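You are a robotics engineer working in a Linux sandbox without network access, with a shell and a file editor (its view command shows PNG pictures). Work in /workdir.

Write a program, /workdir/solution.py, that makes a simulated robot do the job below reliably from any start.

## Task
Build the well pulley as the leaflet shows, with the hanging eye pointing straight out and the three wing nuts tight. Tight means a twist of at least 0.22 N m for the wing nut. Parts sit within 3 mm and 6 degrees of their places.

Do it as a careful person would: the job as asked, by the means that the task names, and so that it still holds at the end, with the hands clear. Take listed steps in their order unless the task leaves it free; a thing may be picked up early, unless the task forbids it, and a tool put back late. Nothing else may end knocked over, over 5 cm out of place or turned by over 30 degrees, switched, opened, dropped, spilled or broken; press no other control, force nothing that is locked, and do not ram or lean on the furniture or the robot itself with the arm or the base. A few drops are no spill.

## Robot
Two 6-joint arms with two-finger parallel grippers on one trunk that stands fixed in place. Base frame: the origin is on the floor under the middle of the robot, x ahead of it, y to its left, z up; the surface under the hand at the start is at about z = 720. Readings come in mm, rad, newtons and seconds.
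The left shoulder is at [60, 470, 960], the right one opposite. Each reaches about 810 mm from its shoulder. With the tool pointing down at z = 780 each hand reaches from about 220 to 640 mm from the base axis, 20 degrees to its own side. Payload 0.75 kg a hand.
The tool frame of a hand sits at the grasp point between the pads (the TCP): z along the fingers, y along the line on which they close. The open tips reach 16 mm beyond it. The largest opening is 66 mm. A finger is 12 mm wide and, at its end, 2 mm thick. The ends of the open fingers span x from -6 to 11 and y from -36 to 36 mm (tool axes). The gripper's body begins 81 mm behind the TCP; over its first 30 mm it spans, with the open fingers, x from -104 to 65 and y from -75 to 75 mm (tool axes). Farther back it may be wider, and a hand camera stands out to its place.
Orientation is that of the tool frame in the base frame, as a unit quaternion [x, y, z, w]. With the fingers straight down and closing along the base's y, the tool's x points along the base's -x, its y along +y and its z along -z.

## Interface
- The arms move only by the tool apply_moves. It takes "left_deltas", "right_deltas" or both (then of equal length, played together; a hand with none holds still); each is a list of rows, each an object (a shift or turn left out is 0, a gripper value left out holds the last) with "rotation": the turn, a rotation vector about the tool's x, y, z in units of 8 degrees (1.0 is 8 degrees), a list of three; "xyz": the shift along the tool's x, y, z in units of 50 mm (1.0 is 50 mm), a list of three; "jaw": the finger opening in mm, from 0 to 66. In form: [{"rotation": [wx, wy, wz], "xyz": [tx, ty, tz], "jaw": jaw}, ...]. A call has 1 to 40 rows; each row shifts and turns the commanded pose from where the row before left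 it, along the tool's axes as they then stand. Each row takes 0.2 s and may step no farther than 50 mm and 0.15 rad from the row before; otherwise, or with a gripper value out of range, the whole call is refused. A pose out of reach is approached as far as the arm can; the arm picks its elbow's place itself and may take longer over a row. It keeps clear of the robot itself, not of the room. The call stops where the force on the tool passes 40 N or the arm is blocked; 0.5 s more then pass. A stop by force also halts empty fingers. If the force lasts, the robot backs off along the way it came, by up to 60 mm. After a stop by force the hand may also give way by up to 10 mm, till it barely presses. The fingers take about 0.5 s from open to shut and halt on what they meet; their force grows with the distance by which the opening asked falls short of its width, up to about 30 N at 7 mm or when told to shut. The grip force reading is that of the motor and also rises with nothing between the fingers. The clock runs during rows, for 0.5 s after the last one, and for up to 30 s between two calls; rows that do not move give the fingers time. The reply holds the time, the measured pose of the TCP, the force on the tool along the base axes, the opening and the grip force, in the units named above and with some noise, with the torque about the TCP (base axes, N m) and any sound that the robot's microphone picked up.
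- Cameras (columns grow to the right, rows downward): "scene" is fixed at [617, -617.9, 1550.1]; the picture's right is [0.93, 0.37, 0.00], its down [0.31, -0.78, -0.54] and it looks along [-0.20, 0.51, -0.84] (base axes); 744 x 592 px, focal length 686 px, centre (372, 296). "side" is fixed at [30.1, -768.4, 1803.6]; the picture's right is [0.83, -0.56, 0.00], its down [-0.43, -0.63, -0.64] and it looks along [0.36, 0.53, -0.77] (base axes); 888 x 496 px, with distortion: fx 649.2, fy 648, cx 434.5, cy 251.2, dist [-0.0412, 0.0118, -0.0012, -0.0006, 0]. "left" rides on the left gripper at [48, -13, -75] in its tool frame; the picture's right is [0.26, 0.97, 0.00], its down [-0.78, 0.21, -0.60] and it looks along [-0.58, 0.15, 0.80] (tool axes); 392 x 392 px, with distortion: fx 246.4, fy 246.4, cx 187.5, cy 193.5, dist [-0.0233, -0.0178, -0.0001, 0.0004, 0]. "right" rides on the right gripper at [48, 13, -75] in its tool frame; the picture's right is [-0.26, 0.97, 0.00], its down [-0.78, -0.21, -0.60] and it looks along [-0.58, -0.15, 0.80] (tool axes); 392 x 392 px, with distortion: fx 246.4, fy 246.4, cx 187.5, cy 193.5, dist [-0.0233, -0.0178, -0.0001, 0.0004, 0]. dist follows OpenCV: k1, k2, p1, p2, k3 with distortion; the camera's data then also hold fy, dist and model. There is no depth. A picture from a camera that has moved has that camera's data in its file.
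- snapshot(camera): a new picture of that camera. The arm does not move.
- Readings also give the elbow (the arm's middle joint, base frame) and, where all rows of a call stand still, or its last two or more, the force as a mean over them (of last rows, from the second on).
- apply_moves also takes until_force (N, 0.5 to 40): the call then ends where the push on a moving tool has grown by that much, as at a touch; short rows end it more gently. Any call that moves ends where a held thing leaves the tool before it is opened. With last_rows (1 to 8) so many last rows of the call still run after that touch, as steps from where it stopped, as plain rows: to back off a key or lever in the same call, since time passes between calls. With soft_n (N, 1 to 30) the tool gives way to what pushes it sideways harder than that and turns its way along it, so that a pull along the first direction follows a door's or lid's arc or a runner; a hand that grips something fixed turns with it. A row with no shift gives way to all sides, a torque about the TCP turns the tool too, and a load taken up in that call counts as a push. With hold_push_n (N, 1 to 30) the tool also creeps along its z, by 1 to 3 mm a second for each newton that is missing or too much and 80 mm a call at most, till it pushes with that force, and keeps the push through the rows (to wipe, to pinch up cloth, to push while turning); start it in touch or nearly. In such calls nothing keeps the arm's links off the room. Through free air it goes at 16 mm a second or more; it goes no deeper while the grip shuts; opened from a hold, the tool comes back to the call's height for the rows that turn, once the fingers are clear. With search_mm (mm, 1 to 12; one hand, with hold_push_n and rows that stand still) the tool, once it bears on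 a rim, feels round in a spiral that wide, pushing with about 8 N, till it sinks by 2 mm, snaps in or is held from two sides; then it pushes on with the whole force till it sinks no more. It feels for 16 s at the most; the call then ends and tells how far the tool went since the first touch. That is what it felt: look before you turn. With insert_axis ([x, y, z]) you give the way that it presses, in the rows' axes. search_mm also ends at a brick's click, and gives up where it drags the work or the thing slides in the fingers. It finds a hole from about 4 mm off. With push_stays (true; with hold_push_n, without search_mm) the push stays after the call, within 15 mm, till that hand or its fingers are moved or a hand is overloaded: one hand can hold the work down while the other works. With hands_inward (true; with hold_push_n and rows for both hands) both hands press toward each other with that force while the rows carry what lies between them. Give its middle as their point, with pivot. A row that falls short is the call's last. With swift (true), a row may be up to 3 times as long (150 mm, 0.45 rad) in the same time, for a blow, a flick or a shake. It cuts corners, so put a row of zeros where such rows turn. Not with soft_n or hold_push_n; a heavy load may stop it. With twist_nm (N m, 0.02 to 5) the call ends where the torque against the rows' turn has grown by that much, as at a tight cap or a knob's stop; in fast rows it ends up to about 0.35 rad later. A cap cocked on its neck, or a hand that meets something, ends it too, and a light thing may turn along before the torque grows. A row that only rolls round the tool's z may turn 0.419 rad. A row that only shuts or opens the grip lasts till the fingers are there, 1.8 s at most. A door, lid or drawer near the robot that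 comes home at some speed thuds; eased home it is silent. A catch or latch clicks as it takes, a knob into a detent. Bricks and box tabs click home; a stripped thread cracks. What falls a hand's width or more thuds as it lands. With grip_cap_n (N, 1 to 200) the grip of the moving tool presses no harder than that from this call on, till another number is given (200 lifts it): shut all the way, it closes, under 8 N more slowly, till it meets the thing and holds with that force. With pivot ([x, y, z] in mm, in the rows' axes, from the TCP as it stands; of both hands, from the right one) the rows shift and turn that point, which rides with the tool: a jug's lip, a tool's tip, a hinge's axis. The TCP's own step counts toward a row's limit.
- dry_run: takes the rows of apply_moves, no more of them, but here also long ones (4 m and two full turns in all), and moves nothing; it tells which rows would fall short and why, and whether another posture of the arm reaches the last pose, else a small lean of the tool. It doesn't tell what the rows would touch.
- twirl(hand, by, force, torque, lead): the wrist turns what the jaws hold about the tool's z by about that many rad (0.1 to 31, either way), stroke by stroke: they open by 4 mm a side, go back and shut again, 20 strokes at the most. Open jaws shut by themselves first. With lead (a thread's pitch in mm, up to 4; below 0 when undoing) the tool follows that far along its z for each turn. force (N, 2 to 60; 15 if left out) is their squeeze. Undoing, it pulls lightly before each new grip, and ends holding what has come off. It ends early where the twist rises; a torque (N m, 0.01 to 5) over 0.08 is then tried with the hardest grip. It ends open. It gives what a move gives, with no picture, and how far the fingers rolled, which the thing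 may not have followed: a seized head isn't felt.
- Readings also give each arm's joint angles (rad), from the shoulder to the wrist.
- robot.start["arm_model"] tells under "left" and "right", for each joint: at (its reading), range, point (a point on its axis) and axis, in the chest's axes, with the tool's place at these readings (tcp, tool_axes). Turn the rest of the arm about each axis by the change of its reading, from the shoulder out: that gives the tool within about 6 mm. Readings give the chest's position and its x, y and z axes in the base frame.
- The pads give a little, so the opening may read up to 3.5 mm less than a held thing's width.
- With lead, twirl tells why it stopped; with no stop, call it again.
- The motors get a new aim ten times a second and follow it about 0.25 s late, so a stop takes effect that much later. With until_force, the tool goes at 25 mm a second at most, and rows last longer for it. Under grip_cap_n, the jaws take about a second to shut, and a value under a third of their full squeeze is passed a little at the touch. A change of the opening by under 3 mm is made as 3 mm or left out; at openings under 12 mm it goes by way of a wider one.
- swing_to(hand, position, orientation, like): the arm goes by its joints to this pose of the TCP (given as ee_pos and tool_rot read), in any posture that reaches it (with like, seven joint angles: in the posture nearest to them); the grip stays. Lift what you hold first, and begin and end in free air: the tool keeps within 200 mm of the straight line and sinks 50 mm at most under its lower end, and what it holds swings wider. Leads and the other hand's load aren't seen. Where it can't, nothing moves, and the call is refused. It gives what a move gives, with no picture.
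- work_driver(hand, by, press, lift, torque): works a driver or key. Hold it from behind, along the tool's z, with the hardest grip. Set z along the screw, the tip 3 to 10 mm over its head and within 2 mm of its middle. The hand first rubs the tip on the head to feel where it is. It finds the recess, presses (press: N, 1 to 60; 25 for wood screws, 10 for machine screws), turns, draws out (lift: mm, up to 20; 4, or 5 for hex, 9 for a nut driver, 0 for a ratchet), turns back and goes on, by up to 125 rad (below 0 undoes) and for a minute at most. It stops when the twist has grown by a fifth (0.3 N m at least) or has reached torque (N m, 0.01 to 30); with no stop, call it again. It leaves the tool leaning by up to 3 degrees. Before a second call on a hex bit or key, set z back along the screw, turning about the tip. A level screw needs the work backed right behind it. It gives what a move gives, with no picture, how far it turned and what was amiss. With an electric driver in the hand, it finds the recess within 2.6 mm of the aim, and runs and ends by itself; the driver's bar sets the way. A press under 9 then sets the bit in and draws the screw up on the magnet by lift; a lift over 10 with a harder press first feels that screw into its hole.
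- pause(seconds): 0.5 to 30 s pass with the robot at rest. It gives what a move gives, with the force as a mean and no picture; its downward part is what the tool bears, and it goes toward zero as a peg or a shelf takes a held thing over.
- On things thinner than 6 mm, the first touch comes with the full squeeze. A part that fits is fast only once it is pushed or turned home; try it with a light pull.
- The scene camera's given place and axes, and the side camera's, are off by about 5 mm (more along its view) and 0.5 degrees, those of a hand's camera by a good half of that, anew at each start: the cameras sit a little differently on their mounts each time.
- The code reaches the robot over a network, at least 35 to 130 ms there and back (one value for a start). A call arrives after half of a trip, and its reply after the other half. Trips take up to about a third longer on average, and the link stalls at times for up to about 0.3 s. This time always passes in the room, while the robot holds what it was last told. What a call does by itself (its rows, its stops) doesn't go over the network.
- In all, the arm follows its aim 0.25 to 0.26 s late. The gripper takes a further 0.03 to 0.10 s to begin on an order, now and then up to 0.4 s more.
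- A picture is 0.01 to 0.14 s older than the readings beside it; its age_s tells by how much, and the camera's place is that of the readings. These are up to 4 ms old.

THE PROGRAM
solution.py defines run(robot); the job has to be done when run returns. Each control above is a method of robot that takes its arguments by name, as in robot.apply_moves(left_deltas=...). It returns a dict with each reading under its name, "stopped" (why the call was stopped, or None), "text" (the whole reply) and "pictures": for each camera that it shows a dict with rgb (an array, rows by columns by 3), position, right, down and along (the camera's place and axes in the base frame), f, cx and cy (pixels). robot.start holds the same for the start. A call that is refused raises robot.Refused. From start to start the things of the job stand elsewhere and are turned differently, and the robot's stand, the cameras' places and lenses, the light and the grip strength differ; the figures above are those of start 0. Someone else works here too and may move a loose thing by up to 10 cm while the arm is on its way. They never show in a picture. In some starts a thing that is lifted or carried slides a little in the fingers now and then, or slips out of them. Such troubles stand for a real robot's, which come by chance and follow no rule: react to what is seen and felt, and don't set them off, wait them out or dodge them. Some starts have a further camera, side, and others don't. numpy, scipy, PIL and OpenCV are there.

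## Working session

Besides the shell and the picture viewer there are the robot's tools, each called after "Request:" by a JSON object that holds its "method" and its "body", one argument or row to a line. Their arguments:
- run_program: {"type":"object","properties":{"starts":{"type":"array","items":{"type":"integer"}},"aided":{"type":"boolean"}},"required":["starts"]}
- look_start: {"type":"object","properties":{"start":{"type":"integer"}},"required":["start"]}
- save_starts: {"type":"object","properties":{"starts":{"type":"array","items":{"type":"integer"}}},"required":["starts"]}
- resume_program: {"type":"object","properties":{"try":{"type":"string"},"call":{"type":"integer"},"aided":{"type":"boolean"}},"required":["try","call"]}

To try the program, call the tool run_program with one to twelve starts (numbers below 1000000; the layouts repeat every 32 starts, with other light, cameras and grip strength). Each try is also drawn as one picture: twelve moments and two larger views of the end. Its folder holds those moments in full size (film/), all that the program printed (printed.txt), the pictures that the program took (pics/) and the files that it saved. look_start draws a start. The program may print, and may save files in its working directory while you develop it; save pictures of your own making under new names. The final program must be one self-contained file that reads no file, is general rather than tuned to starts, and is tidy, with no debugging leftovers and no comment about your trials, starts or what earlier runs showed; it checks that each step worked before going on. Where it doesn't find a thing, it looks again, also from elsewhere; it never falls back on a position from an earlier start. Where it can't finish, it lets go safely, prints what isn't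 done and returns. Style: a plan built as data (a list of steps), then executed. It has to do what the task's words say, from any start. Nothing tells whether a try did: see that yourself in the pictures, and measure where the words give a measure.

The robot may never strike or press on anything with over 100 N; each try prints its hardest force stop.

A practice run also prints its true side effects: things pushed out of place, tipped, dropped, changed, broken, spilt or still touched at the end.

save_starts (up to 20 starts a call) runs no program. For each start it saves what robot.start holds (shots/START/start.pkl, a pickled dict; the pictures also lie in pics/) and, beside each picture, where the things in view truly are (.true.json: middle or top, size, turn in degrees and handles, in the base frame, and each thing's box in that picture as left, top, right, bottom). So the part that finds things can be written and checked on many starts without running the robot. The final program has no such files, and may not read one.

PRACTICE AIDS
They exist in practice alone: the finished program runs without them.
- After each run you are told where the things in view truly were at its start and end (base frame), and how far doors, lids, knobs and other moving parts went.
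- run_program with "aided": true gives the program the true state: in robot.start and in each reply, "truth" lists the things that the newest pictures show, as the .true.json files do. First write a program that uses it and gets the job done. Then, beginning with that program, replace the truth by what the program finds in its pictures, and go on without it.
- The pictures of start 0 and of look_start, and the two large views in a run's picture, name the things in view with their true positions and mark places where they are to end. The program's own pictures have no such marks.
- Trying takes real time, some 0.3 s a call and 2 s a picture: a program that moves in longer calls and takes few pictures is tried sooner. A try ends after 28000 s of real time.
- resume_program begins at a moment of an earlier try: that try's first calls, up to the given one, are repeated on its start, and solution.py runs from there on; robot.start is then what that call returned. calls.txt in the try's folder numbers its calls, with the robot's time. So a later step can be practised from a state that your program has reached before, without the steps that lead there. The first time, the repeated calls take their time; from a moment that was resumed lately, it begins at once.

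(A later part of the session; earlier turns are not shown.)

```bash
cd /workdir; cat src/p9a_building.py
```

```text
# ------------------------------------------------------------------------------------------------------ building

@dataclass(frozen=True)
class Seat:
    """Where a part belongs, in the studded strap's axes: along it, and over its foot."""
    kind: str
    along: float
    height: float

    def pose(self, height=None, yaw=0.0):
        return flat((self.along, 0, self.height if height is None else height), yaw)

    @property
    def reached(self):
        """The height to which the part slips by itself; a nut stops where its thread bears."""
        return STUD_TOP - 4 if self.kind == "nut" else self.height


LOW_WASHER, BUSH, WHEEL, HIGH_WASHER = Seat("washer", 0, 4), Seat("bush", 0, 8), Seat("wheel", 0, 8), Seat("washer", 0, 35)
SLEEVE, EYE, TOP_STRAP = Seat("sleeve", -PITCH, 4), Seat("eye", PITCH, 4), Seat("drilled strap", 0, 39)
NUTS = EYE_NUT, WHEEL_NUT, SLEEVE_NUT = [Seat("nut", along, 43) for along in (PITCH, 0, -PITCH)]
SLANTS = {"nut": (12, 24, 30), "bush": (8,), "sleeve": (8,)}     # degrees from which a part that can lie rights itself
SEATED = vec(0.4, 0.4, 0.4, 0.01, 0.01, 0.03)     # the doubt about a part on a stud
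HOPS = [level(2.4 * i) * radius for i, radius in enumerate((0, 0, 0.7, 0.7, 0.7, 1.3, 1.3, 1.3, 1.3, 2, 2, 2, 2))]


def stands(thing):
    return (thing.pose.axis[2] if thing.kind == "nut" else abs(thing.pose.axis[2])) > 0.8


class Stacker(Handler):
    """Puts the parts on the studs."""

    def __init__(self, robot):
        super().__init__(robot)
        self.seated = {}

    def stud(self, seat, height=STUD_TOP):
        return self.base.pose.out(seat.pose(height).p)

    # The studded strap

    def building_costs(self, poses):
        """How awkward it is to build with the studded strap at each of some poses; infinite where it has no room."""
        room = self.room(self.base)
        studs = np.array([seat.pose(STUD_TOP).p for seat in NUTS]) @ poses.R.transpose(0, 2, 1) + poses.p[:, None]
        left, right = (least_tilts(hand, studs) / DEG for hand in self.hands.values())
        pulley = np.vstack([self.base.shape.cloud[::5]] + [seat.pose().out(SHAPES[seat.kind].cloud[::5]) for seat in (WHEEL, EYE)])
        points = pulley @ poses.R.transpose(0, 2, 1) + poses.p[:, None]
        free = np.all([(points[..., 2] - room.height(points + level(a) * 8)).min(1) > -1.5 for a in np.arange(4) * np.pi / 2], 0)
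        # The pulley shifts as it is worked on, and what stands near the eye's ring would then catch it.
        about = np.array([(x, y, 0) for x in range(-40, 41, 4) for y in range(-40, 41, 4)])
        points = (EYE.pose().out(vec(EYE_REACH, 0, 12)) + about) @ poses.R.transpose(0, 2, 1) + poses.p[:, None]
        catching = ((room.height(points) > points[..., 2]) * (43 - norm(about, axis=1))).max(1).clip(0)
        turned = np.abs(np.arctan2(poses.R[:, 0, 0], -poses.R[:, 1, 0])) / DEG
        # The right hand brings the small parts; the left one has to bring the large ones to the middle.
        bringing = sum(weight * tilts + np.maximum(tilts - 30, 0) for weight, tilts in ((0.3, right.max(1)), (0.2, left[:, 1])))
        return np.where(free, np.minimum(left, right).max(1) + bringing + 0.1 * turned + (catching / 4) ** 2, np.inf)

    def lay_out(self):
        """Sees that the studded strap lies flat on the mat, where both hands reach its studs."""
        places = [flat((x, y, 5), turn * DEG) for x in range(-48, 49, 8) for y in range(-58, 11, 17) for turn in range(-18, 19, 6)]
        places = stack([place for place in places if np.all(np.abs(place.out(np.outer((-PITCH, PITCH), X))[:, :2]) < (125, 60))])
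        for _ in range(3):
            self.locate(self.base)
            poses = self.mat.pose @ places
            costs = self.building_costs(poses)
            if self.on_mat(self.base.pose) and self.building_costs(self.base.pose[None])[0] <= costs.min() + 8:
                return
            goals = Goals(poses, (costs - costs.min()) / 4, 1.5)
            plan = self.plan(self.base, goals)
            if plan is None:
                raise Trouble("no grip takes the studded strap to the mat")
            self.take(self.base, plan, 12)
            self.set_down(plan.hand, self.base, goals, 12)
        raise Trouble("the studded strap does not stay where it is laid")

    # Bringing a part to its stud

    def seat_goals(self, seat):
        spins = {"eye": SPINS[:1], "drilled strap": SPINS[::12]}.get(seat.kind, SPINS)
        fall = {"washer": 8, "bush": 32, "sleeve": 34, "nut": 0}.get(seat.kind, 3)
        poses = self.base.pose @ seat.pose(seat.reached) @ spins
        return Goals(poses, np.zeros(len(spins.p)), fall)

    def rearrange(self, thing, seat, lying):
        """Moves a part to a free place from which it is easier to fit, upright if one grip can do that well.

        False if no grip moves it.
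        """
        hands, spots = self.hands.values(), self.spots_for(thing)
        # A part that is let go at a slant rights itself.
        slants = {0: 0} | {sign * tilt: tilt / 20 for tilt in SLANTS.get(thing.kind, ()) for sign in (1, -1)}
        upright = goals_at(spots, thing.kind, slants)
        if thing.kind in LARGE:
            upright.costs += onward_costs(hands, self.room(thing), thing.kind, upright.poses, self.seat_goals(seat))
        else:
            upright.costs += 2 * np.min([least_tilts(hand, upright.poses.p) ** 2 + (least_tilts(hand, self.stud(seat)) / 0.7) ** 4
                                         for hand in hands], 0)
        goals, plan = upright, self.plan(thing, upright, 16.0)
        if lying and (plan is None or plan.cost > 5):
            turned = goals_at(spots, thing.kind, {117: 2.0, 88: 2.5} if thing.kind == "nut" else {90: 2.0})
            turned.costs += onward_costs(hands, self.room(thing), thing.kind, turned.poses, upright)
            better = self.plan(thing, turned, plan.cost if plan else 22.0)
            goals, plan = (turned, better) if better else (goals, plan)
        if plan:
            self.take(thing, plan)
            self.set_down(plan.hand, thing, goals)
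        return plan is not None

    def choose(self, seat):
        """The loose part to fit next. One that is close to the pulley may be in the way, and comes first."""
        def rank(thing):
            place, tilt, near = (thing.lost_at, np.pi, 90) if thing.pose is None else (thing.pose.p, thing.pose.tilt, 45)
            in_the_way = self.base.shape.distance(self.base.pose.into(place[None]))[0] < near
            return thing.tries + (-2.5 if in_the_way else tilt / 4)

        thing = min((thing for thing in self.all(seat.kind) if thing.holder is None), key=rank)
        thing.tries += 1
        return thing

    def fetch(self, thing, seat):
        """Takes a loose part so that it can go on to its stud; returns the hand."""
        for moves in range(4):
            lying = thing.kind in SLANTS and not stands(thing)
            plan = self.plan(thing, self.seat_goals(seat), 2.5 + moves if lying else 7 + 5 * moves)
            if plan or moves == 3 or not self.rearrange(thing, seat, lying):
                break
            self.locate(thing)
        plan = plan or self.plan(thing, self.seat_goals(seat), 16.0)
        if plan is None:
            self.nudge(thing)
            raise Trouble(f"no grip takes the {thing.kind} to its stud")
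        self.take(thing, plan)
        return plan.hand

    def put_on(self, hand, thing, seat):
        """Lowers a held part over its stud, and lets it go at its seat or as near to it as the hand can come."""
        leave = plan_leaving(hand, self.room(), self.held_grip(hand, thing), self.seat_goals(seat))
        if leave is None:
            raise Trouble(f"the hand cannot bring the {thing.kind} to its stud as it holds it")

        def tool(height):
            goal = self.seat_goals(seat).poses[leave.index]
            return Pose(self.stud(seat, height), goal.R) @ thing.pose.inv()

        def within_means(goal):
            """Refuses a pose to which a part that has swivelled in the fingers would drive the hand."""
            if norm(rotvec(goal.R @ planned.R.T)) > 6 * DEG and np.isinf(
                    pose_costs(hand, goal[None])[0] + self.room().crowding(goal, [hand.width])):
                raise Trouble(f"the {thing.kind} has swivelled too far in the fingers")
            return goal

        def foot():
            return self.base.pose.into(self.where(thing).p) - X * seat.along

        def watch():
            view = self.check_hold(hand, thing)
            if self.support(self.base) < 0.33 and self.refit([view], self.base, np.outer((2, 5), SHOVE)) < 0.4:
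                raise Trouble("the studded strap is not where it was seen")

        def enter(gate, hops):
            for aside in hops:
                watch()
                self.settle(hand, within_means(tool(gate + 2.5)).shifted(aside), thing.pose.p, (0.55, 1.2), 7)
                short = self.lower(hand, tool(gate - 6).shifted(aside), thing.pose.p, 2.5, slack)
                watch()
                if foot()[2] < gate - 2.4 and norm(foot()[:2]) < 4:
                    return True
                if short > 3 and seat is not TOP_STRAP and norm(foot()[:2]) < 4:
                    self.tracker.touch(thing, self.base, self.joints(), gate - 0.2)
                self.rise(hand, 3.5 + max(gate + 2.5 - foot()[2], 2))
            return False

        def slide(height):
            """Lowers the part along the stud, which guides it; the hand turns no more."""
            self.lower(hand, hand.tool.shifted(self.stud(seat, height) - self.where(thing).p), thing.pose.p, 3.5, slack)

        planned, slack = tool(STUD_TOP + 22), (0.25, 1.0, (0.3 if seat is TOP_STRAP else 0.8) * DEG)
        self.travel(hand, planned)
        watch()
        self.straight(hand, within_means(tool(STUD_TOP + 8)), 6)
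        if not enter(STUD_TOP, HOPS):
            raise Trouble(f"the {thing.kind} does not go on to its stud")
        if seat is WHEEL:
            slide(HIGH_WASHER.height + 5)
            enter(HIGH_WASHER.height, HOPS[1:5])
        # A part that has swivelled in the fingers would jam on the stud, but slides down once it is let go.
        if seat.kind != "nut" and (self.where(thing).tilt < 7 * DEG or thing.shape.radius > 30):
            slide(seat.height + leave.rise)
        height = foot()[2]
        if seat is TOP_STRAP:
            self.shake(hand)
        self.let_go(hand, thing)
        self.expect_on(thing, seat)
        self.rise(hand, STUD_TOP + 28 - height)

    def shake(self, hand):
        """Shakes the drilled strap between loose fingers, so that it drops off the shoulders under the threads."""
        star = np.repeat([sign * level(angle)[:2] for angle in vec(0, 90, 45, 135) * DEG for sign in (1, -1)] + [(0, 0)], 3, 0)
        self.relax(hand, 0)
        self.set_jaw(hand, 48)
        self.send(hand, hand.rows_for([hand.aim + vec(0.65 * u, 0, 0, 0, 1.5 * v, 0) * DEG for u, v in star]))
        self.tracker.doubt(self.base, 2 * SHOVE)

    def expect_on(self, thing, seat):
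        self.tracker.put(thing, seat.pose(seat.reached, (self.base.pose.inv() @ self.where(thing)).yaw), SEATED, self.base)
        self.seated[seat] = thing

    # Checking and correcting what is on the studs

    def look_again(self):
        """Makes sure where the studded strap is, with what is on it."""
        if self.base.pose is not None:
            views = self.look_at([self.base.pose.p + Z * 25] * 2, 210, self.base)
            if self.refit(views, self.base, np.outer((2, 6, 12), SHOVE), 0.7) > 0.5:
                return
        if WHEEL in self.seated:
            self.find_by_wheel()
        elif self.mat.pose is not None:
            self.locate(self.base)

    def find_by_wheel(self):
        """Finds the studded strap under the wheel, and how it is turned about that."""
        last = self.base.pose
        views = self.look_over(last.p, self.base)
        wheel = self.search(views, last.p - 130, last.p + 130, 1.5, self.base).sightings("wheel", 3, [5 + WHEEL.height])[0]
        place = np.r_[wheel.pose.out(SHAPES["wheel"].centre)[:2], last.p[2]]
        scenes = [(view, [(SHAPES["wheel"], wheel.pose)]) for view in views]
        pose = max((flat(place, last.yaw + turn * DEG) for turn in range(-70, 71, 2)),
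                   key=lambda each: edge_share(scenes, self.base.shape, each))
        self.tracker.put(self.base, pose, (1, 1, 1, 0.01, 0.01, 0.02), seen_by=views[-1])
        if self.refit(views[-2:], self.base, np.outer((1, 4), SHOVE), 0.7) < 0.5:
            self.base.pose = last
            raise Trouble("the pulley is nowhere to be seen")

    def measure(self, seat, hand=None):
        """Finds how high on its stud a part is and how it is turned, in a picture from a hand or in two new ones.

        False if the pictures do not show it there.
        """
        def evidence(height, yaw):
            return edge_share(scenes, thing.shape, self.base.pose @ seat.pose(height, yaw))

        thing = self.seated[seat]
        self.tracker.doubt(self.base, 1.5 * SHOVE)
        point = self.where(thing).out(thing.shape.centre)
        views = [self.look(hand, self.others(thing))] if hand else self.look_at([point] * 2, 130 + thing.shape.radius, thing)
        scenes = [(view, self.tracker.hiders(view, thing)) for view in views]
        height = expected = float(np.clip(thing.pose.p[2], seat.height, seat.reached))
        covered = TOP_STRAP in self.seated and seat.height < TOP_STRAP.height
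        heights = [seat.height] if covered else [expected, *np.arange(seat.height, STUD_TOP + 1.5)]
        yaw, turns = thing.pose.yaw, {"eye": range(-90, 91, 2), "wheel": range(-45, 45, 4), "nut": range(-90, 90, 5)}.get(seat.kind)
        for _ in range(2 if turns else 1):
            yaw += DEG * max(turns or [0], key=lambda turn: evidence(height, yaw + turn * DEG) * (1 + 0.2 / (1 + (turn / 12) ** 2)))
            height = max(heights, key=lambda each: evidence(each, yaw) * (1.25 if each == expected else 1))
        self.tracker.put(thing, seat.pose(height, yaw), SEATED, self.base)
        self.tracker.update(views, [thing])
        return thing.support > 0.36

    def see(self, seat):
        """The part on a seat, measured anew."""
        if not self.measure(seat):
            raise Trouble(f"the {seat.kind} is not seen on its stud")
        return self.seated[seat]

    def press_home(self, seat):
        """Presses a part down its stud with the fingertips."""
        thing, hand = self.seated[seat], self.nearer_hand(self.stud(seat))
        length = thing.shape.corners[:, 2].max()
        top = max(thing.pose.p[2] + length, STUD_TOP) + 12
        tool = upright_tool(hand, self.stud(seat, top), self.base.pose.yaw, TIP, 0)
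        self.travel(hand, tool, 22 if seat is WHEEL else 11)
        self.look(hand)
        for aside in HOPS[1:5]:
            goal = Pose(self.stud(seat, seat.height + length - 1) + aside - tool.R @ TIP, tool.R)
            if self.lower(hand, goal, Z * 16, 3.0) < 2.5:
                break
        self.rise(hand, top + 15 - seat.height - length)

    def foot_on_stud(self, thing, seat):
        """The height of the foot of a part that has been found on its stud; None if it is elsewhere."""
        half = thing.shape.corners[:, 2].max() / 2
        x, y, z = self.base.pose.into(thing.pose.out(Z * half))
        return z - half if stands(thing) and np.hypot(x - seat.along, y) < 3 and z - half < STUD_TOP - 2 else None

    def bring(self, thing, seat):
        """Takes a part to its stud and lets it go there; returns the hand."""
        hand = self.fetch(thing, seat)
        try:
            self.put_on(hand, thing, seat)
        except Trouble:
            # A part that has slipped right over its stud is first looked for there.
            if not self.still_holds(hand) and norm((self.where(thing).p - self.stud(seat))[:2]) < 5:
                self.tracker.put(thing, self.base.pose @ seat.pose(seat.reached), ASTRAY)
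            raise
        return hand

    def fit(self, seat):
        """Puts a part on its stud, and sees that it has gone down to its seat."""
        hand, highest = None, seat.reached + 2.2
        if seat not in self.seated:
            thing = self.choose(seat)
            self.locate(thing)
            foot = self.foot_on_stud(thing, seat)
            if foot is None:
                hand = self.bring(thing, seat)
            else:
                self.expect_on(thing, seat)
                if foot < highest:
                    return
        thing = self.seated[seat]
        if hand and self.measure(seat, hand) and thing.pose.p[2] < highest:
            return
        for _ in range(3):
            if not self.measure(seat):
                break
            if thing.pose.p[2] < highest:
                return
            self.press_home(seat)
        del self.seated[seat]
        self.tracker.put(thing, self.where(thing), ASTRAY)
        raise Trouble(f"the {thing.kind} is not seen on its seat")

    def bed_strap(self):
        """Sees that both ends of the drilled strap have come right down, and shakes it again till they have."""
        strap = self.seated[TOP_STRAP]
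        for shakes in range(4):
            views = self.look_at([self.stud(TOP_STRAP, 40)] * 2, 180, strap)
            self.tracker.doubt(strap, (0.7, 0.7, 1.5, 0.01, 0.012, 0.01))
            self.tracker.update(views)
            if strap.pose.out(np.outer((-PITCH, PITCH), X))[:, 2].max() < TOP_STRAP.height + 1.5 + 0.25 * shakes:
                return
            hand = self.nearer_hand(self.stud(TOP_STRAP))
            self.reach_for(hand, strap, lambda: upright_tool(hand, self.stud(TOP_STRAP, 42), self.base.pose.yaw, PAD, 0), 60, 20)
            self.shake(hand)
            self.set_jaw(hand, 60)
            self.rise(hand, 45)
        raise Trouble("the drilled strap stays on the shoulders of the studs")

    def aim_eye(self):
        """Turns the eye straight out, by closing the fingers on its ring where that should be."""
        for pinches in range(12):
            eye = self.see(EYE)
            if abs(eye.pose.yaw) < min(1.5 + 0.5 * pinches, 4) * DEG:
                return
            yaw = eye.pose.yaw - np.clip(eye.pose.yaw, -9 * DEG, 9 * DEG)
            hand = self.nearer_hand(self.stud(EYE))

            def tool():
                ring = self.base.pose @ EYE.pose(yaw=yaw)
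                return upright_tool(hand, ring.out(vec(EYE_REACH, 0, 17.5)), ring.yaw, PAD, 0)

            self.reach_for(hand, eye, tool, 66, 30)
            self.set_jaw(hand, 41)
            self.set_jaw(hand, 60)
            self.rise(hand, 50)
            eye.pose = EYE.pose(eye.pose.p[2], yaw)
        raise Trouble("the eye does not stay straight")
```

```bash
cd /workdir; cat src/p4_motion.py src/p2_arm.py
```

```text
# -------------------------------------------------------------------------------------------------------- motion

class Trouble(Exception):
    """A step went wrong; the message says what was seen or felt."""


class Hand(Arm):
    """An arm with its command. Friction leaves each joint short of its aim, so the aim is made to lead it."""

    FRICTION = vec(0.14, 1.1, 0.45, 0.2, 0.2, 0.2) * DEG
    SCATTER = vec(0.03, 0.12, 0.08, 0.08, 0.06, 0.1) * DEG
    LEAST_STEP = vec(0.012, 0.05, 0.05, 0.04, 0.035, 0.1) * DEG

    def __init__(self, start, name):
        super().__init__(start, name)
        self.q = self.inverse(self.read(start))
        self.aim = self.q.copy()
        self.way = np.zeros(6)                              # the direction in which each joint was last sent
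        self.drag = np.c_[np.zeros(6), self.FRICTION]       # for each joint: the lead's middle and its half width
        self.drag_cov = np.array([np.diag([(0.3 * DEG + 0.2 * f) ** 2, (0.2 * f) ** 2]) for f in self.FRICTION])
        self.width = self.gripped = start[f"{name}_grip_width"]
        self.sent, self.travel = np.zeros(6, bool), 0.0     # the joints that the last move sent, and its length
        self.grip_force = start[f"{name}_finger_force"]
        self.force = vec(*start[f"{name}_ft_force"])
        self.torque = vec(*start[f"{name}_wrist_torque"])
        self.gains = np.ones(3)                             # these take the colour cast out of the camera's pictures

    @property
    def tool(self):
        return self.true(self.q)

    def lead(self, q, way):
        return self.drag[:, 0] + self.drag[:, 1] * way + vec(0, -0.8 * DEG * self.load(q)[0], 0, 0, 0, 0)

    def learn(self, sent, travel):
        """Learns the leads from where the joints that were sent have come to rest in free air."""
        misses = self.aim - self.q - self.lead(self.q, self.way)
        for j in np.flatnonzero(sent):
            cov, row = self.drag_cov[j], vec(1, self.way[j])
            cov[0, 0] += self.SCATTER[j] ** 2 * (0.7 + travel / 20)
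            gain = cov @ row / (row @ cov @ row + self.SCATTER[j] ** 2)
            self.drag[j] += gain * np.clip(misses[j], -1.5 * DEG, 1.5 * DEG)
            cov -= np.outer(gain, row @ cov)
        self.drag[:, 1] = np.clip(self.drag[:, 1], 0.4 * self.FRICTION, 2 * self.FRICTION)

    def aims_for(self, path):
        """The aims that make the joints follow a path, and which joints it moves."""
        aims, aim, here, sent = [], self.aim, self.q.copy(), np.zeros(6, bool)
        for q in path:
            moves = np.abs(q - here) > self.LEAST_STEP
            self.way[moves] = np.sign(q - here)[moves]
            here[moves] = q[moves]
            aim = np.where(moves, np.clip(q + self.lead(q, self.way), self.LOW - 0.04, self.HIGH + 0.025), aim)
            aims.append(aim)
            sent |= moves
        return aims, sent

    def rows_for(self, aims):
        """The rows that take the command through these aims; a step that is too long for a row is halved."""
        rows, aims = [], list(aims)
        while aims:
            change, step = np.abs(aims[0] - self.aim), self.forward(self.aim).inv() @ self.forward(aims[0])
            if change.max() > 0.41 or norm(step.p) > 46 or (change[:5].max() > 1e-9 and norm(rotvec(step.R)) > 0.145):
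                aims.insert(0, (self.aim + aims[0]) / 2)
            else:
                rows.append({"xyz": (step.p / 50).round(6).tolist(), "rotation": (rotvec(step.R) / (8 * DEG)).round(6).tolist()})
                self.aim = aims.pop(0)
        return rows

    def restart(self):
        """After a call that ended early, the command lies where the tool is."""
        self.aim, self.way = self.q.copy(), np.zeros(6)
        self.unsettle()

    def unsettle(self):
        """Has the leads learnt anew, as when the load has changed."""
        self.drag_cov[:, 0, 0] += (0.5 * self.FRICTION) ** 2

    def correction(self, goal, point, slack):
        """Joints that bring a point of the tool to its place at goal, sparing the stiff joints where they can.

        Slack is the error that matters little: sideways, in height and in angle. The place goes before the angle.
        """
        tool, twists = self.true(self.q, twists=True)
        jacobian = twists[:, :6].copy()
        jacobian[:3] -= skew(tool.R @ point) @ jacobian[3:]
        weights = 1 / np.repeat(slack, (2, 1, 3))
        turn = rotvec(goal.R @ tool.R.T)
        error = np.r_[goal.out(point) - tool.out(point), unit(turn) * min(norm(turn), 4 * DEG)] * weights
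        jacobian *= weights[:, None]
        used = np.ones(6, bool)
        for _ in range(6):
            step = np.zeros(6)
            a = jacobian[:, used]
            step[used] = np.linalg.solve(a.T @ a + np.diag((6 * self.FRICTION[used] / DEG) ** 2), a.T @ error)
            least = self.LEAST_STEP * np.where(step * self.way < 0, vec(1.5, 3, 3, 1.5, 1.5, 2), 1.01)
            barred = np.where(step > 0, self.q + step > self.HIGH, self.q + step < self.LOW)
            short = np.where(used, np.abs(step) / least * ~barred, np.inf)
            if short.min() >= 1:
                break
            used[short.argmin()] = False
        return self.q + step * used


class Rig:
    """The robot with its two hands and what is known of the room."""

    def __init__(self, robot, kinds):
        self.robot = robot
        self.hands = {name: Hand(robot.start, name) for name in ("left", "right")}
        self.left, self.right = self.hands.values()
        self.tracker = Tracker(self.hands, kinds)
        self.reply = robot.start

    def joints(self):
        return {name: hand.q for name, hand in self.hands.items()}

    def where(self, thing):
        return self.tracker.pose_of(thing, self.joints())

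    def _note_joints(self, hand, q):
        before, after = hand.forward(hand.q), hand.forward(q)
        hand.q = q
        travel = norm(after.p - before.p) + 100 * norm(rotvec(after.R @ before.R.T))
        self.tracker.arm_moved(hand.name, travel)
        return travel

    def note(self, reply):
        self.reply = reply
        for name, hand in self.hands.items():
            hand.width, hand.grip_force = reply[f"{name}_grip_width"], reply[f"{name}_finger_force"]
            hand.force, hand.torque = vec(*reply[f"{name}_ft_force"]), vec(*reply[f"{name}_wrist_torque"])
            hand.travel = self._note_joints(hand, hand.inverse(hand.read(reply)))

    def send(self, hand, rows, **options):
        for first in range(0, len(rows), 40):
            try:
                self.note(self.robot.apply_moves(**{f"{hand.name}_deltas": rows[first:first + 40]}, **options))
                why = self.reply["stopped"] or next((why for key, why in self.reply.items() if "out of reach" in key), None)
            except self.robot.Refused as refusal:
                why = refusal
            if why:
                hand.restart()
                # A stop sets the command to the measured pose; else a swing to that pose does.
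                if why is not self.reply["stopped"]:
                    with suppress(self.robot.Refused):
                        self.robot.swing_to(hand=hand.name, position=self.reply[f"{hand.name}_ee_pos"],
                                            orientation=self.reply[f"{hand.name}_tool_rot"])
                raise Trouble(f"the {hand.name} hand did not get there: {why}")

    def follow(self, hand, path, jaw=None, rest=1, free=True):
        """Takes the joints along a path, a row for each of its points. In free air the leads are learnt."""
        aims, hand.sent = hand.aims_for(path)
        rows = hand.rows_for(aims) + [{} for _ in range(rest)]
        if jaw is not None:
            rows[0]["jaw"] = float(jaw)
        self.send(hand, rows)
        if free:
            hand.learn(hand.sent, hand.travel)

    def straight(self, hand, goal, pace=20.0, **options):
        """Takes the tool in a straight line to a true pose, at about pace mm a row."""
        start = hand.tool
        length = norm(goal.p - start.p) + 200 * norm(rotvec(goal.R @ start.R.T))
        self.follow(hand, [hand.solve(start.toward(goal, share)) for share in eased(length / pace)], **options)

    def settle(self, hand, goal, point=Z * 14, within=(0.4, 1.0), tries=8, free=True):
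        """Corrects the tool till a point of it is within so many mm of its place, sideways and in height."""
        for attempt in range(tries + 1):
            miss = hand.tool.out(point) - goal.out(point)
            turned = norm(rotvec(goal.R @ hand.tool.R.T))
            if norm(miss[:2]) < within[0] and abs(miss[2]) < within[1] and turned < 2 * DEG:
                return True
            if attempt < tries:
                self.follow(hand, [hand.correction(goal, point, (within[0] / 2, within[1], 0.8 * DEG))], free=free)
        return False

    def relax(self, hand, back=0.7):
        """Takes the push out of an arm where it stands, and pulls back by a share of what its friction holds."""
        hand.way *= -back
        self.send(hand, hand.rows_for([hand.q + hand.lead(hand.q, hand.way)]))

    def set_jaw(self, hand, width, **options):
        self.send(hand, [{"jaw": float(width)}, {}], **options)

    def view(self, hand):
        picture = self.robot.snapshot(camera=hand.name)["pictures"][hand.name]
        self._note_joints(hand, hand.inverse(camera_pose(picture) @ hand.mount.inv()))
        view = View(hand.name, picture, self.joints(), {name: each.width for name, each in self.hands.items()}, hand.gains)
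        self.tracker.mask_fingers(view)
        return view

    def look(self, hand, things=None):
        view = self.view(hand)
        self.tracker.update([view], things)
        return view


def eased(steps):
    """Shares of a way, from the first step to 1, with shorter steps at both ends."""
    if steps < 2.5:
        return np.linspace(0, 1, int(steps) + 2)[1:]
    t = np.linspace(0, 1, int(steps * 1.3) + 3)[1:]
    return 0.4 * t + 0.6 * t * t * (3 - 2 * t)


# ------------------------------------------------------------------------------------------------------ the arms

DOWN = np.diag([-1.0, 1.0, -1.0])


def hand_axes(yaw, tilt=0.0, lean=0.0):
    """Fingers down with the camera looking along yaw; tilt lifts the tips that way, lean lifts them to the left."""
    return rot(Z * yaw) @ rot(-Y * tilt) @ rot(X * lean) @ DOWN


def finger_solids(side):
    """One finger of the shut gripper in tool axes."""
    blade = [(-1.5, 0, 16), (8, 0, 16), (-1.5, 2, 16), (8, 2, 16), (-17, 0, -52), (22, 0, -52),
             (-17, 22, -52), (22, 22, -52)]
    root = box((42, 34, 38), (3, 17, -62))
    return [np.array(blade, float) * (1, side, 1), root * (1, side, 1)]


FINGERS = {side: Shape(finger_solids(side)) for side in (-1, 1)}
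BODY = Shape([box((56, 150, 32), (0, 0, -96)), box((50, 70, 45), (40, 0, -103)), box((90, 56, 55), (-60, 0, -122)),
              rod((0, 0, -110), (0, 0, -235), 42)], step=8)


class Arm:
    """The geometry of one arm. Joints: waist, shoulder, elbow, forearm roll, wrist pitch, wrist roll."""

    LOW = vec(-2.6, -0.9, 0.26, -2.9, 0.25, -2.98)
    HIGH = vec(2.6, 1.39, 2.7, 2.9, 2.12, 2.98)
    # How far each error of the arm is expected to lie from zero.
    SPREAD = np.r_[vec(1.5, 0.6, 0.7, 3.8, 1.8, 3.0) * DEG,      # joint offsets
                   vec(0.3, 0.3, 0.3) * DEG,                      # sag of shoulder, elbow and wrist
                   5.0, 2.0, 1.0, vec(0.15, 0.15) * DEG,          # place and lean of the base
                   1.0, 1.0,                                      # lengths of the links
                   vec(0.4, 0.4, 0.4), vec(0.1, 0.1, 0.1) * DEG,  # what is left, which changes as the arm moves
                   vec(2, 2, 2), vec(0.3, 0.3, 0.3) * DEG]        # the camera on its mount
    REST, MOUNT = slice(16, 22), slice(22, 28)

    def __init__(self, start, name):
        model = start["arm_model"][name]
        points = np.array(model["point"])
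        self.name = name
        self.shoulder = vec(*start["chest position"]) + points[1] @ np.array(start["chest axes"])
        self.upper, self.fore = norm(points[3] - points[1]), norm(points[5] - points[3])
        self.palm = norm(model["tcp"] - points[5])
        self.mount = self.read(start).inv() @ camera_pose(start["pictures"][name])
        self.errors = np.zeros(len(self.SPREAD))

    def read(self, reply):
        return Pose(vec(*reply[f"{self.name}_ee_pos"]), quaternion_matrix(reply[f"{self.name}_tool_rot"]))

    def chain(self, q):
        """The tool's pose, and a point on and the direction of each joint's axis."""
        waist = rot(Z * q[0])
        upper, fore = waist @ rot(Y * q[1]), waist @ rot(Y * (q[1] + q[2]))
        pitched = fore @ rot(Z * q[3]) @ rot(Y * q[4])
        elbow = self.shoulder + self.upper * upper[:, 2]
        wrist = elbow + self.fore * fore[:, 2]
        tool = Pose(wrist + self.palm * pitched[:, 2], pitched @ rot(Z * q[5]))
        return (tool, np.array([self.shoulder, self.shoulder, elbow, wrist, wrist, wrist]),
                np.array([Z, waist[:, 1], waist[:, 1], fore[:, 2], pitched[:, 1], pitched[:, 2]]))

    def forward(self, q):
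        return self.chain(q)[0]

    def inverse(self, tool):
        """The joints that the readings would show at this pose; out of reach, the elbow comes out straight."""
        x, y, z = np.moveaxis(tool.p - self.palm * tool.axis - self.shoulder, -1, 0)
        cosine = (x * x + y * y + z * z - self.upper ** 2 - self.fore ** 2) / (2 * self.upper * self.fore)
        waist, elbow = np.arctan2(y, x), np.arccos(np.clip(cosine, -1, 1))
        shoulder = (np.arctan2(np.hypot(x, y), z)
                    - np.arctan2(self.fore * np.sin(elbow), self.upper + self.fore * np.cos(elbow)))
        side = np.stack([-np.sin(waist), np.cos(waist), 0 * x], -1)
        fore = np.sin(shoulder + elbow)[..., None] * cross(side, Z) + np.cos(shoulder + elbow)[..., None] * Z
        W = np.stack([cross(side, fore), side, fore], -2) @ tool.R
        return np.stack([waist, shoulder, elbow, np.arctan2(W[..., 1, 2], W[..., 0, 2]),
                         np.arccos(np.clip(W[..., 2, 2], -1, 1)), np.arctan2(W[..., 2, 1], -W[..., 2, 0])], -1)

    @staticmethod
    def load(q):
        """Gravity's torque on shoulder, elbow and wrist, as shares of the greatest."""
        wrist = np.sin(q[1] + q[2]) * np.cos(q[4]) + np.cos(q[1] + q[2]) * np.sin(q[4]) * np.cos(q[3])
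        elbow = 0.8 * np.sin(q[1] + q[2]) + 0.2 * wrist
        return vec(0.6 * np.sin(q[1]) + 0.4 * elbow, elbow, wrist)

    def offsets(self, q):
        offsets = self.errors[:6].copy()
        offsets[[1, 2, 4]] += self.errors[6:9] * self.load(q)
        return offsets

    def true(self, q, twists=False):
        """Where the tool truly is at these readings; with twists, also how that changes with each error."""
        tool, points, axes = self.chain(q + self.offsets(q))
        joints = np.vstack([cross(axes, tool.p - points).T, axes.T])
        small = np.zeros((6, 13))
        small[:3, :3] = np.eye(3)
        small[:, 3:5] = np.vstack([-skew(tool.p - self.shoulder), np.eye(3)])[:, :2]
        small[:3, 5], small[:3, 6] = unit(points[2] - points[1]), axes[3]
        small[:, 7:] = np.eye(6)
        tool = tool.nudged(small @ self.errors[9:22])
        return (tool, np.hstack([joints, joints[:, [1, 2, 4]] * self.load(q), small])) if twists else tool

    def true_mount(self):
        return self.mount.nudged(self.errors[self.MOUNT])

    def solve(self, tool):
        """The readings at which the tool truly has this pose."""
        aim = tool
        for _ in range(3):
            q = self.inverse(aim)
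            q = q - self.offsets(q)
            aim = tool @ self.true(q).inv() @ aim if q[2] > 0.1 else aim
        return q

    def reaches(self, q):
        return bool(np.all(q >= self.LOW) and np.all(q <= self.HIGH))

    def strain(self, tools):
        """How awkward each pose of a stack is for the arm; infinite where it has no room left to correct itself."""
        q = self.inverse(tools) - self.errors[:6]
        spare = np.minimum((q - self.LOW) / vec(0.05, 0.05, 0.13, 0.3, 0.07, 0.12),
                           (self.HIGH - q) / vec(0.05, 0.03, 0.1, 0.3, 0.1, 0.12)).min(-1)
        over = np.maximum(0, np.stack([1.5 * (0.7 - q[..., 2]), 2.5 * (0.55 - q[..., 4]), 2 * (q[..., 4] - 1.8),
                                       0.6 * (np.abs(q[..., 3]) - 1.3), 0.3 * (np.abs(q[..., 5]) - 1.6), 12 * (1 - spare)]))
        tilts = np.arccos(np.clip(-tools.axis[..., 2], -1, 1))
        return np.where(spare > 0.25, (tilts / (45 * DEG)) ** 2 + over.sum(0), np.inf)
```

```bash
cd /workdir; cat src/p8_handling.py
```

```text
# ------------------------------------------------------------------------------------------------------ handling

SLIDE = vec(3, 0.3, 3, 0.03, 0.25, 0.05)     # how far a held thing may have slid in the fingers
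SHOVE = vec(1, 1, 0, 0, 0, 0.014)            # a small push of a thing over the table
ASTRAY = vec(2, 2, 2, 0.1, 0.1, 0.1)         # the doubt about a thing that has yet to be looked for


class Handler(Scout):
    """Takes things and sets them down."""

    def lower(self, hand, goal, point, step=2.0, slack=(0.25, 1.0, 0.8 * DEG)):
        """Lowers a point of the tool to its place at goal, till it is there, bears on something or goes astray.

        Returns how far above its place the point has stayed.
        """
        def height():
            return (hand.tool.out(point) - goal.out(point))[2]

        def stray():
            return vec(norm((hand.tool.out(point) - goal.out(point))[:2]), norm(rotvec(goal.R @ hand.tool.R.T)))

        forces, push, allowed = [], 0.0, stray() + (5, 6 * DEG)
        for _ in range(80):
            before = height()
            if before < 0.6 or np.any(stray() > allowed):
                break
            wanted = min(step, before) + push
            self.follow(hand, [hand.correction(goal.shifted(Z * (before - wanted)), point, slack)], free=False)
            moved = before - height()
            if moved > 0.4 * min(step, before):
                forces.append(hand.force[2])
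                if not push:
                    hand.learn(hand.sent, moved)
                push = 0.5 * push if moved < step else 0.0
            elif push > 12 or (push > 1 and hand.force[2] > max(np.median(forces or [4]), 2) + 4):
                break
            else:
                push += 1.6
        return height()

    def reach_for(self, hand, thing, tool, opening, depth, sink=0.0):
        """Brings the open fingers from above to a pose that tool() gives anew after each picture of a thing.

        Depth is how far the thing stands up between the fingers; they may sink a little more to meet the ground.
        """
        def above(height):
            goal = tool()
            return goal.shifted(unit(Z - goal.R[:, 1] * goal.R[2, 1]) * height)

        def watch():
            watched = thing.holder or thing
            if self.refit([self.view(hand)], watched, np.outer((0, 2, 5), SHOVE)) < watched.least_support + 0.03:
                self.shunned.append(tool())
                raise Trouble(f"the {thing.kind} is not where it was seen")

        self.travel(hand, above(max(depth, 10) + 22), opening)
        watch()
        self.straight(hand, above(depth + 5), 8)
        watch()
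        self.settle(hand, above(depth + 4), PAD, (0.8, 2), 3)
        if self.lower(hand, above(0), PAD, 3.0) > 3:
            self.shunned.append(tool())
            raise Trouble(f"the fingers met something on their way to the {thing.kind}")
        self.settle(hand, above(0), PAD, (0.9, 1.2), 3, free=False)
        if sink:
            self.lower(hand, above(-sink), PAD, 1.5)
        if hand.force[2] > 3:
            self.relax(hand)
        self.look(hand)

    def jostle(self, point):
        """Allows for the board at a point to have slid under the fingers, with what lies on it."""
        def over(board, place):
            return board.shape.distance(board.pose.into(vec(*place[:2], TABLE + 4)[None]))[0] < 15

        for board in (self.parts_board, self.wheel_board):
            if over(board, point):
                self.tracker.doubt(board, 1.5 * SHOVE, [thing for thing in self.tracker.known() if thing.kind in LOOKS
                                                        and thing.holder is None and over(board, thing.pose.p)])

    def take(self, thing, plan, lift=45):
        hand, grip = plan.hand, plan.grip
        thing.pose = thing.origin = thing.pose @ plan.like

        def tool():
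            return (thing.pose @ grip.tool).shifted(Z * plan.rise)

        depth = thing.pose.out(thing.shape.corners)[:, 2].max() - tool().out(Z * 16)[2]
        self.reach_for(hand, thing, tool, grip.openings[1], depth, min(plan.rise, 1.2))
        self.set_jaw(hand, 0)
        self.jostle(thing.pose.p)
        if abs(hand.width + 1 - grip.width) > 3.5:
            self.shunned.append(tool())
            width = hand.width
            self.set_jaw(hand, grip.openings[1])
            raise Trouble(f"the fingers shut to {width} mm on the {thing.kind}")
        held = hand.tool.inv() @ thing.pose
        middle = held.out(grip.tool.out(PAD))
        held = held.turned(swing(held.R @ grip.tool.R[:, 1], Y), middle).shifted(-Y * middle[1])
        self.tracker.put(thing, held, (0.7, 0.4, 0.7, 0.015, 0.04, 0.015), hand)
        hand.gripped = hand.width
        hand.unsettle()
        self.rise(hand, lift)
        self.check_hold(hand, thing)

    def still_holds(self, hand):
        return hand.width > max(hand.gripped - 5, 2)

    def check_hold(self, hand, thing):
        """Looks at a held thing, which may have slid in the fingers or out of them."""
        if not self.still_holds(hand):
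            raise Trouble(f"the {thing.kind} has slipped out of the fingers")
        self.tracker.doubt(thing, (0.3, 0.05, 0.3, 0.003, 0.015, 0.003))
        if thing is not self.base:
            self.tracker.doubt(self.base, 0.4 * SHOVE)
        view = self.view(hand)
        if self.refit([view], thing, np.outer((0, 1, 2.5), SLIDE), 0.8) < thing.least_support + 0.03:
            raise Trouble(f"the {thing.kind} has turned in the fingers")
        return view

    def held_grip(self, hand, thing):
        return Grip(thing.pose.inv(), hand.gripped + 1)

    def let_go(self, hand, thing):
        self.tracker.put(thing, self.where(thing), (1.5, 1.5, 1, 0.02, 0.02, 0.03))
        self.set_jaw(hand, min(hand.gripped + 1 + SPARE, 66))
        self.jostle(thing.pose.p)
        hand.unsettle()

    def set_down(self, hand, thing, goals, lift=40):
        leave = plan_leaving(hand, self.room(), self.held_grip(hand, thing), goals)
        if leave is None:
            raise Trouble(f"the hand finds no place for the {thing.kind} as it holds it")

        def tool(height):
            return goals.poses[leave.index].shifted(Z * height) @ thing.pose.inv()

        self.travel(hand, tool(lift))
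        self.check_hold(hand, thing)
        self.straight(hand, tool(8), 6)
        self.settle(hand, tool(7), thing.pose.out(thing.shape.centre), (2, 2), 2)
        self.lower(hand, tool(-2), thing.pose.out(thing.shape.centre))
        self.relax(hand)
        self.let_go(hand, thing)
        self.rise(hand, 45)

    def nudge(self, thing):
        """Moves a thing that no grip can take toward free and level ground. The fingertips push it, or drag it by its top."""
        room, points, centre = self.room(thing), thing.pose.out(thing.shape.cloud), thing.pose.out(thing.shape.centre)
        about = np.array([way * r for way in SPINS.R[:, 0] for r in (0.5 * thing.shape.radius, thing.shape.radius + 10)])
        hand, top = self.nearer_hand(centre), points[np.argmax(points[:, 2] - 0.5 * norm((points - centre)[:, :2], axis=1))]
        strokes = [(np.inf, hand.tool, Z)]
        for way in SPINS.R[:, 0]:
            blocked = -min(room.gap(thing.shape, thing.pose.shifted(way * far + Z * 2), 0) for far in (8, 16, 24))
            cost = 2 * blocked + np.abs(room.height(centre + 25 * way + about) - points[:, 2].min()).mean() / 2
            starts = [(cost + 4, top, 25 * way - 2 * Z)]
            for aside in (0, -5, 5, -9, 9):
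                line = centre + aside * cross(Z, way)
                met = points[np.abs((points - line) @ cross(Z, way)) < 5]
                behind = line - way * (((line - met) @ way).max(initial=0) + 9)
                behind[2] = room.height(behind + np.outer(range(-6, 44, 3), way)).max() + 1.5
                if behind[2] < met[:, 2].max(initial=0) - 2:
                    starts.append((cost + abs(aside) / 6, behind, 36 * way))
            for R in OUTLOOKS[np.abs(OUTLOOKS[:, :, 1] @ way) < 0.3] if blocked < 2 else ():
                strokes += [(price, Pose(start - R @ TIP, R), shift) for price, start, shift in starts]
        costs, tools, shifts = zip(*strokes)
        costs = vec(*costs) + 2 * room.misgivings(stack(tools)) + np.max(
            [room.rough_costs(hand, stack(tools).shifted(np.array(shifts) * share), Grip(None, 4 - SPARE), 0) for share in (0, 1)], 0)
        reach = cheapest(costs, lambda index: (max(room.crowding(tools[index].shifted(shifts[index] * share + Z * 2), [4])
                                                   for share in (0, 0.5, 1)), 0), patience=200)
        if reach:
            touch, shift = thing.pose.inv() @ tools[reach.index], shifts[reach.index]
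            self.shunned.append(tools[reach.index])
            self.reach_for(hand, thing, lambda: thing.pose @ touch, 4, 3 + top[2] - tools[reach.index].out(TIP)[2], 1.0)
            if shift[2] < 0:
                self.lower(hand, hand.tool.shifted(-Z * 5), PAD, 1.5)
            self.straight(hand, hand.tool.shifted(shift), 4, free=False)
            self.jostle(centre)
            self.tracker.put(thing, thing.pose.shifted(20 * unit(shift * (1, 1, 0))), ASTRAY)
            self.rise(hand, 45)

    def nearer_hand(self, point):
        return min(self.hands.values(), key=lambda hand: norm(point - hand.shoulder))

    def plan(self, thing, goals, limit=12.0):
        return plan_transfer(self.hands.values(), self.room(thing), thing.kind, thing.pose, goals, limit)

    def spots_for(self, thing):
        """Some free places on the boards, on the mat unless the thing is as dark, and on the table in front of the mat."""
        radius, span = (42, 60) if thing.kind == "drilled strap" else (max(thing.shape.radius, 24), 0)
        grounds = [self.mat] * (not thing.dark) + [self.parts_board, self.wheel_board]
        grounds = [(ground.shape.solids[0].max(0), ground.pose) for ground in grounds]
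        grounds.append(((115, 40, 0), self.mat.pose @ flat((0, -130 - span / 3, 0))))
        spots = free_spots(self.room(thing), grounds, radius, span)
        if thing is not self.base and len(spots):
            spots = spots[self.base.shape.distance(self.base.pose.into(spots)) > 55]
        return spots[::1 + len(spots) // 45]

    def put_away(self, hand, thing):
        """Sets a held thing down on a free place or where it came from."""
        tilts = {0: 0, 88: 1.5, 117: 2} if thing.kind == "nut" else {0: 0, 90: 0} if thing.shape.radius < 30 else {0: 0}
        back = Goals(thing.origin @ likes(thing.kind), np.zeros(len(likes(thing.kind).p)), 6)
        free = goals_at(self.spots_for(thing), thing.kind, tilts)
        for goals in (back, free) if thing.kind == "drilled strap" else (free, back):
            if plan_leaving(hand, self.room(), self.held_grip(hand, thing), goals):
                return self.set_down(hand, thing, goals)
        place = thing.origin.out(thing.shape.centre) - self.where(thing).out(thing.shape.centre)
        goal = hand.tool.shifted(place)
        self.travel(hand, goal.shifted(Z * 45))
        self.lower(hand, goal, PAD, 3.0)
        self.let_go(hand, thing)

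    def free(self, hand):
        """Brings a hand into free air, empty."""
        thing = self.held(hand)
        if thing and not self.still_holds(hand):
            self.lose(thing)
        if not self.held(hand) and hand.grip_force > 5:
            self.set_jaw(hand, min(hand.width + SPARE, 66))
        if hand.tool.p[2] < TABLE + 100 and self.held(hand) is not self.base:
            self.rise(hand, max(TABLE + 110 - hand.tool.p[2], 30))
        if self.held(hand):
            self.put_away(hand, thing)

    def recover(self):
        """Frees both hands; one that helps waits till the other one is out of its way."""
        try:
            if self.helper:
                self.free(self.other(self.helper))
                self.park(self.other(self.helper))
        finally:
            self.helper = None
        for hand in self.hands.values():
            self.free(hand)

    def give_up_holds(self):
        """Lowers what the hands still hold on to whatever is under it, and lets it go."""
        for hand in self.hands.values():
            thing = self.held(hand)
            if thing:
                with suppress(Trouble):
                    self.lower(hand, hand.tool.shifted(Z * (TABLE - hand.tool.p[2])), PAD, 4.0)
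                self.let_go(hand, thing)
                self.rise(hand, 45)
```

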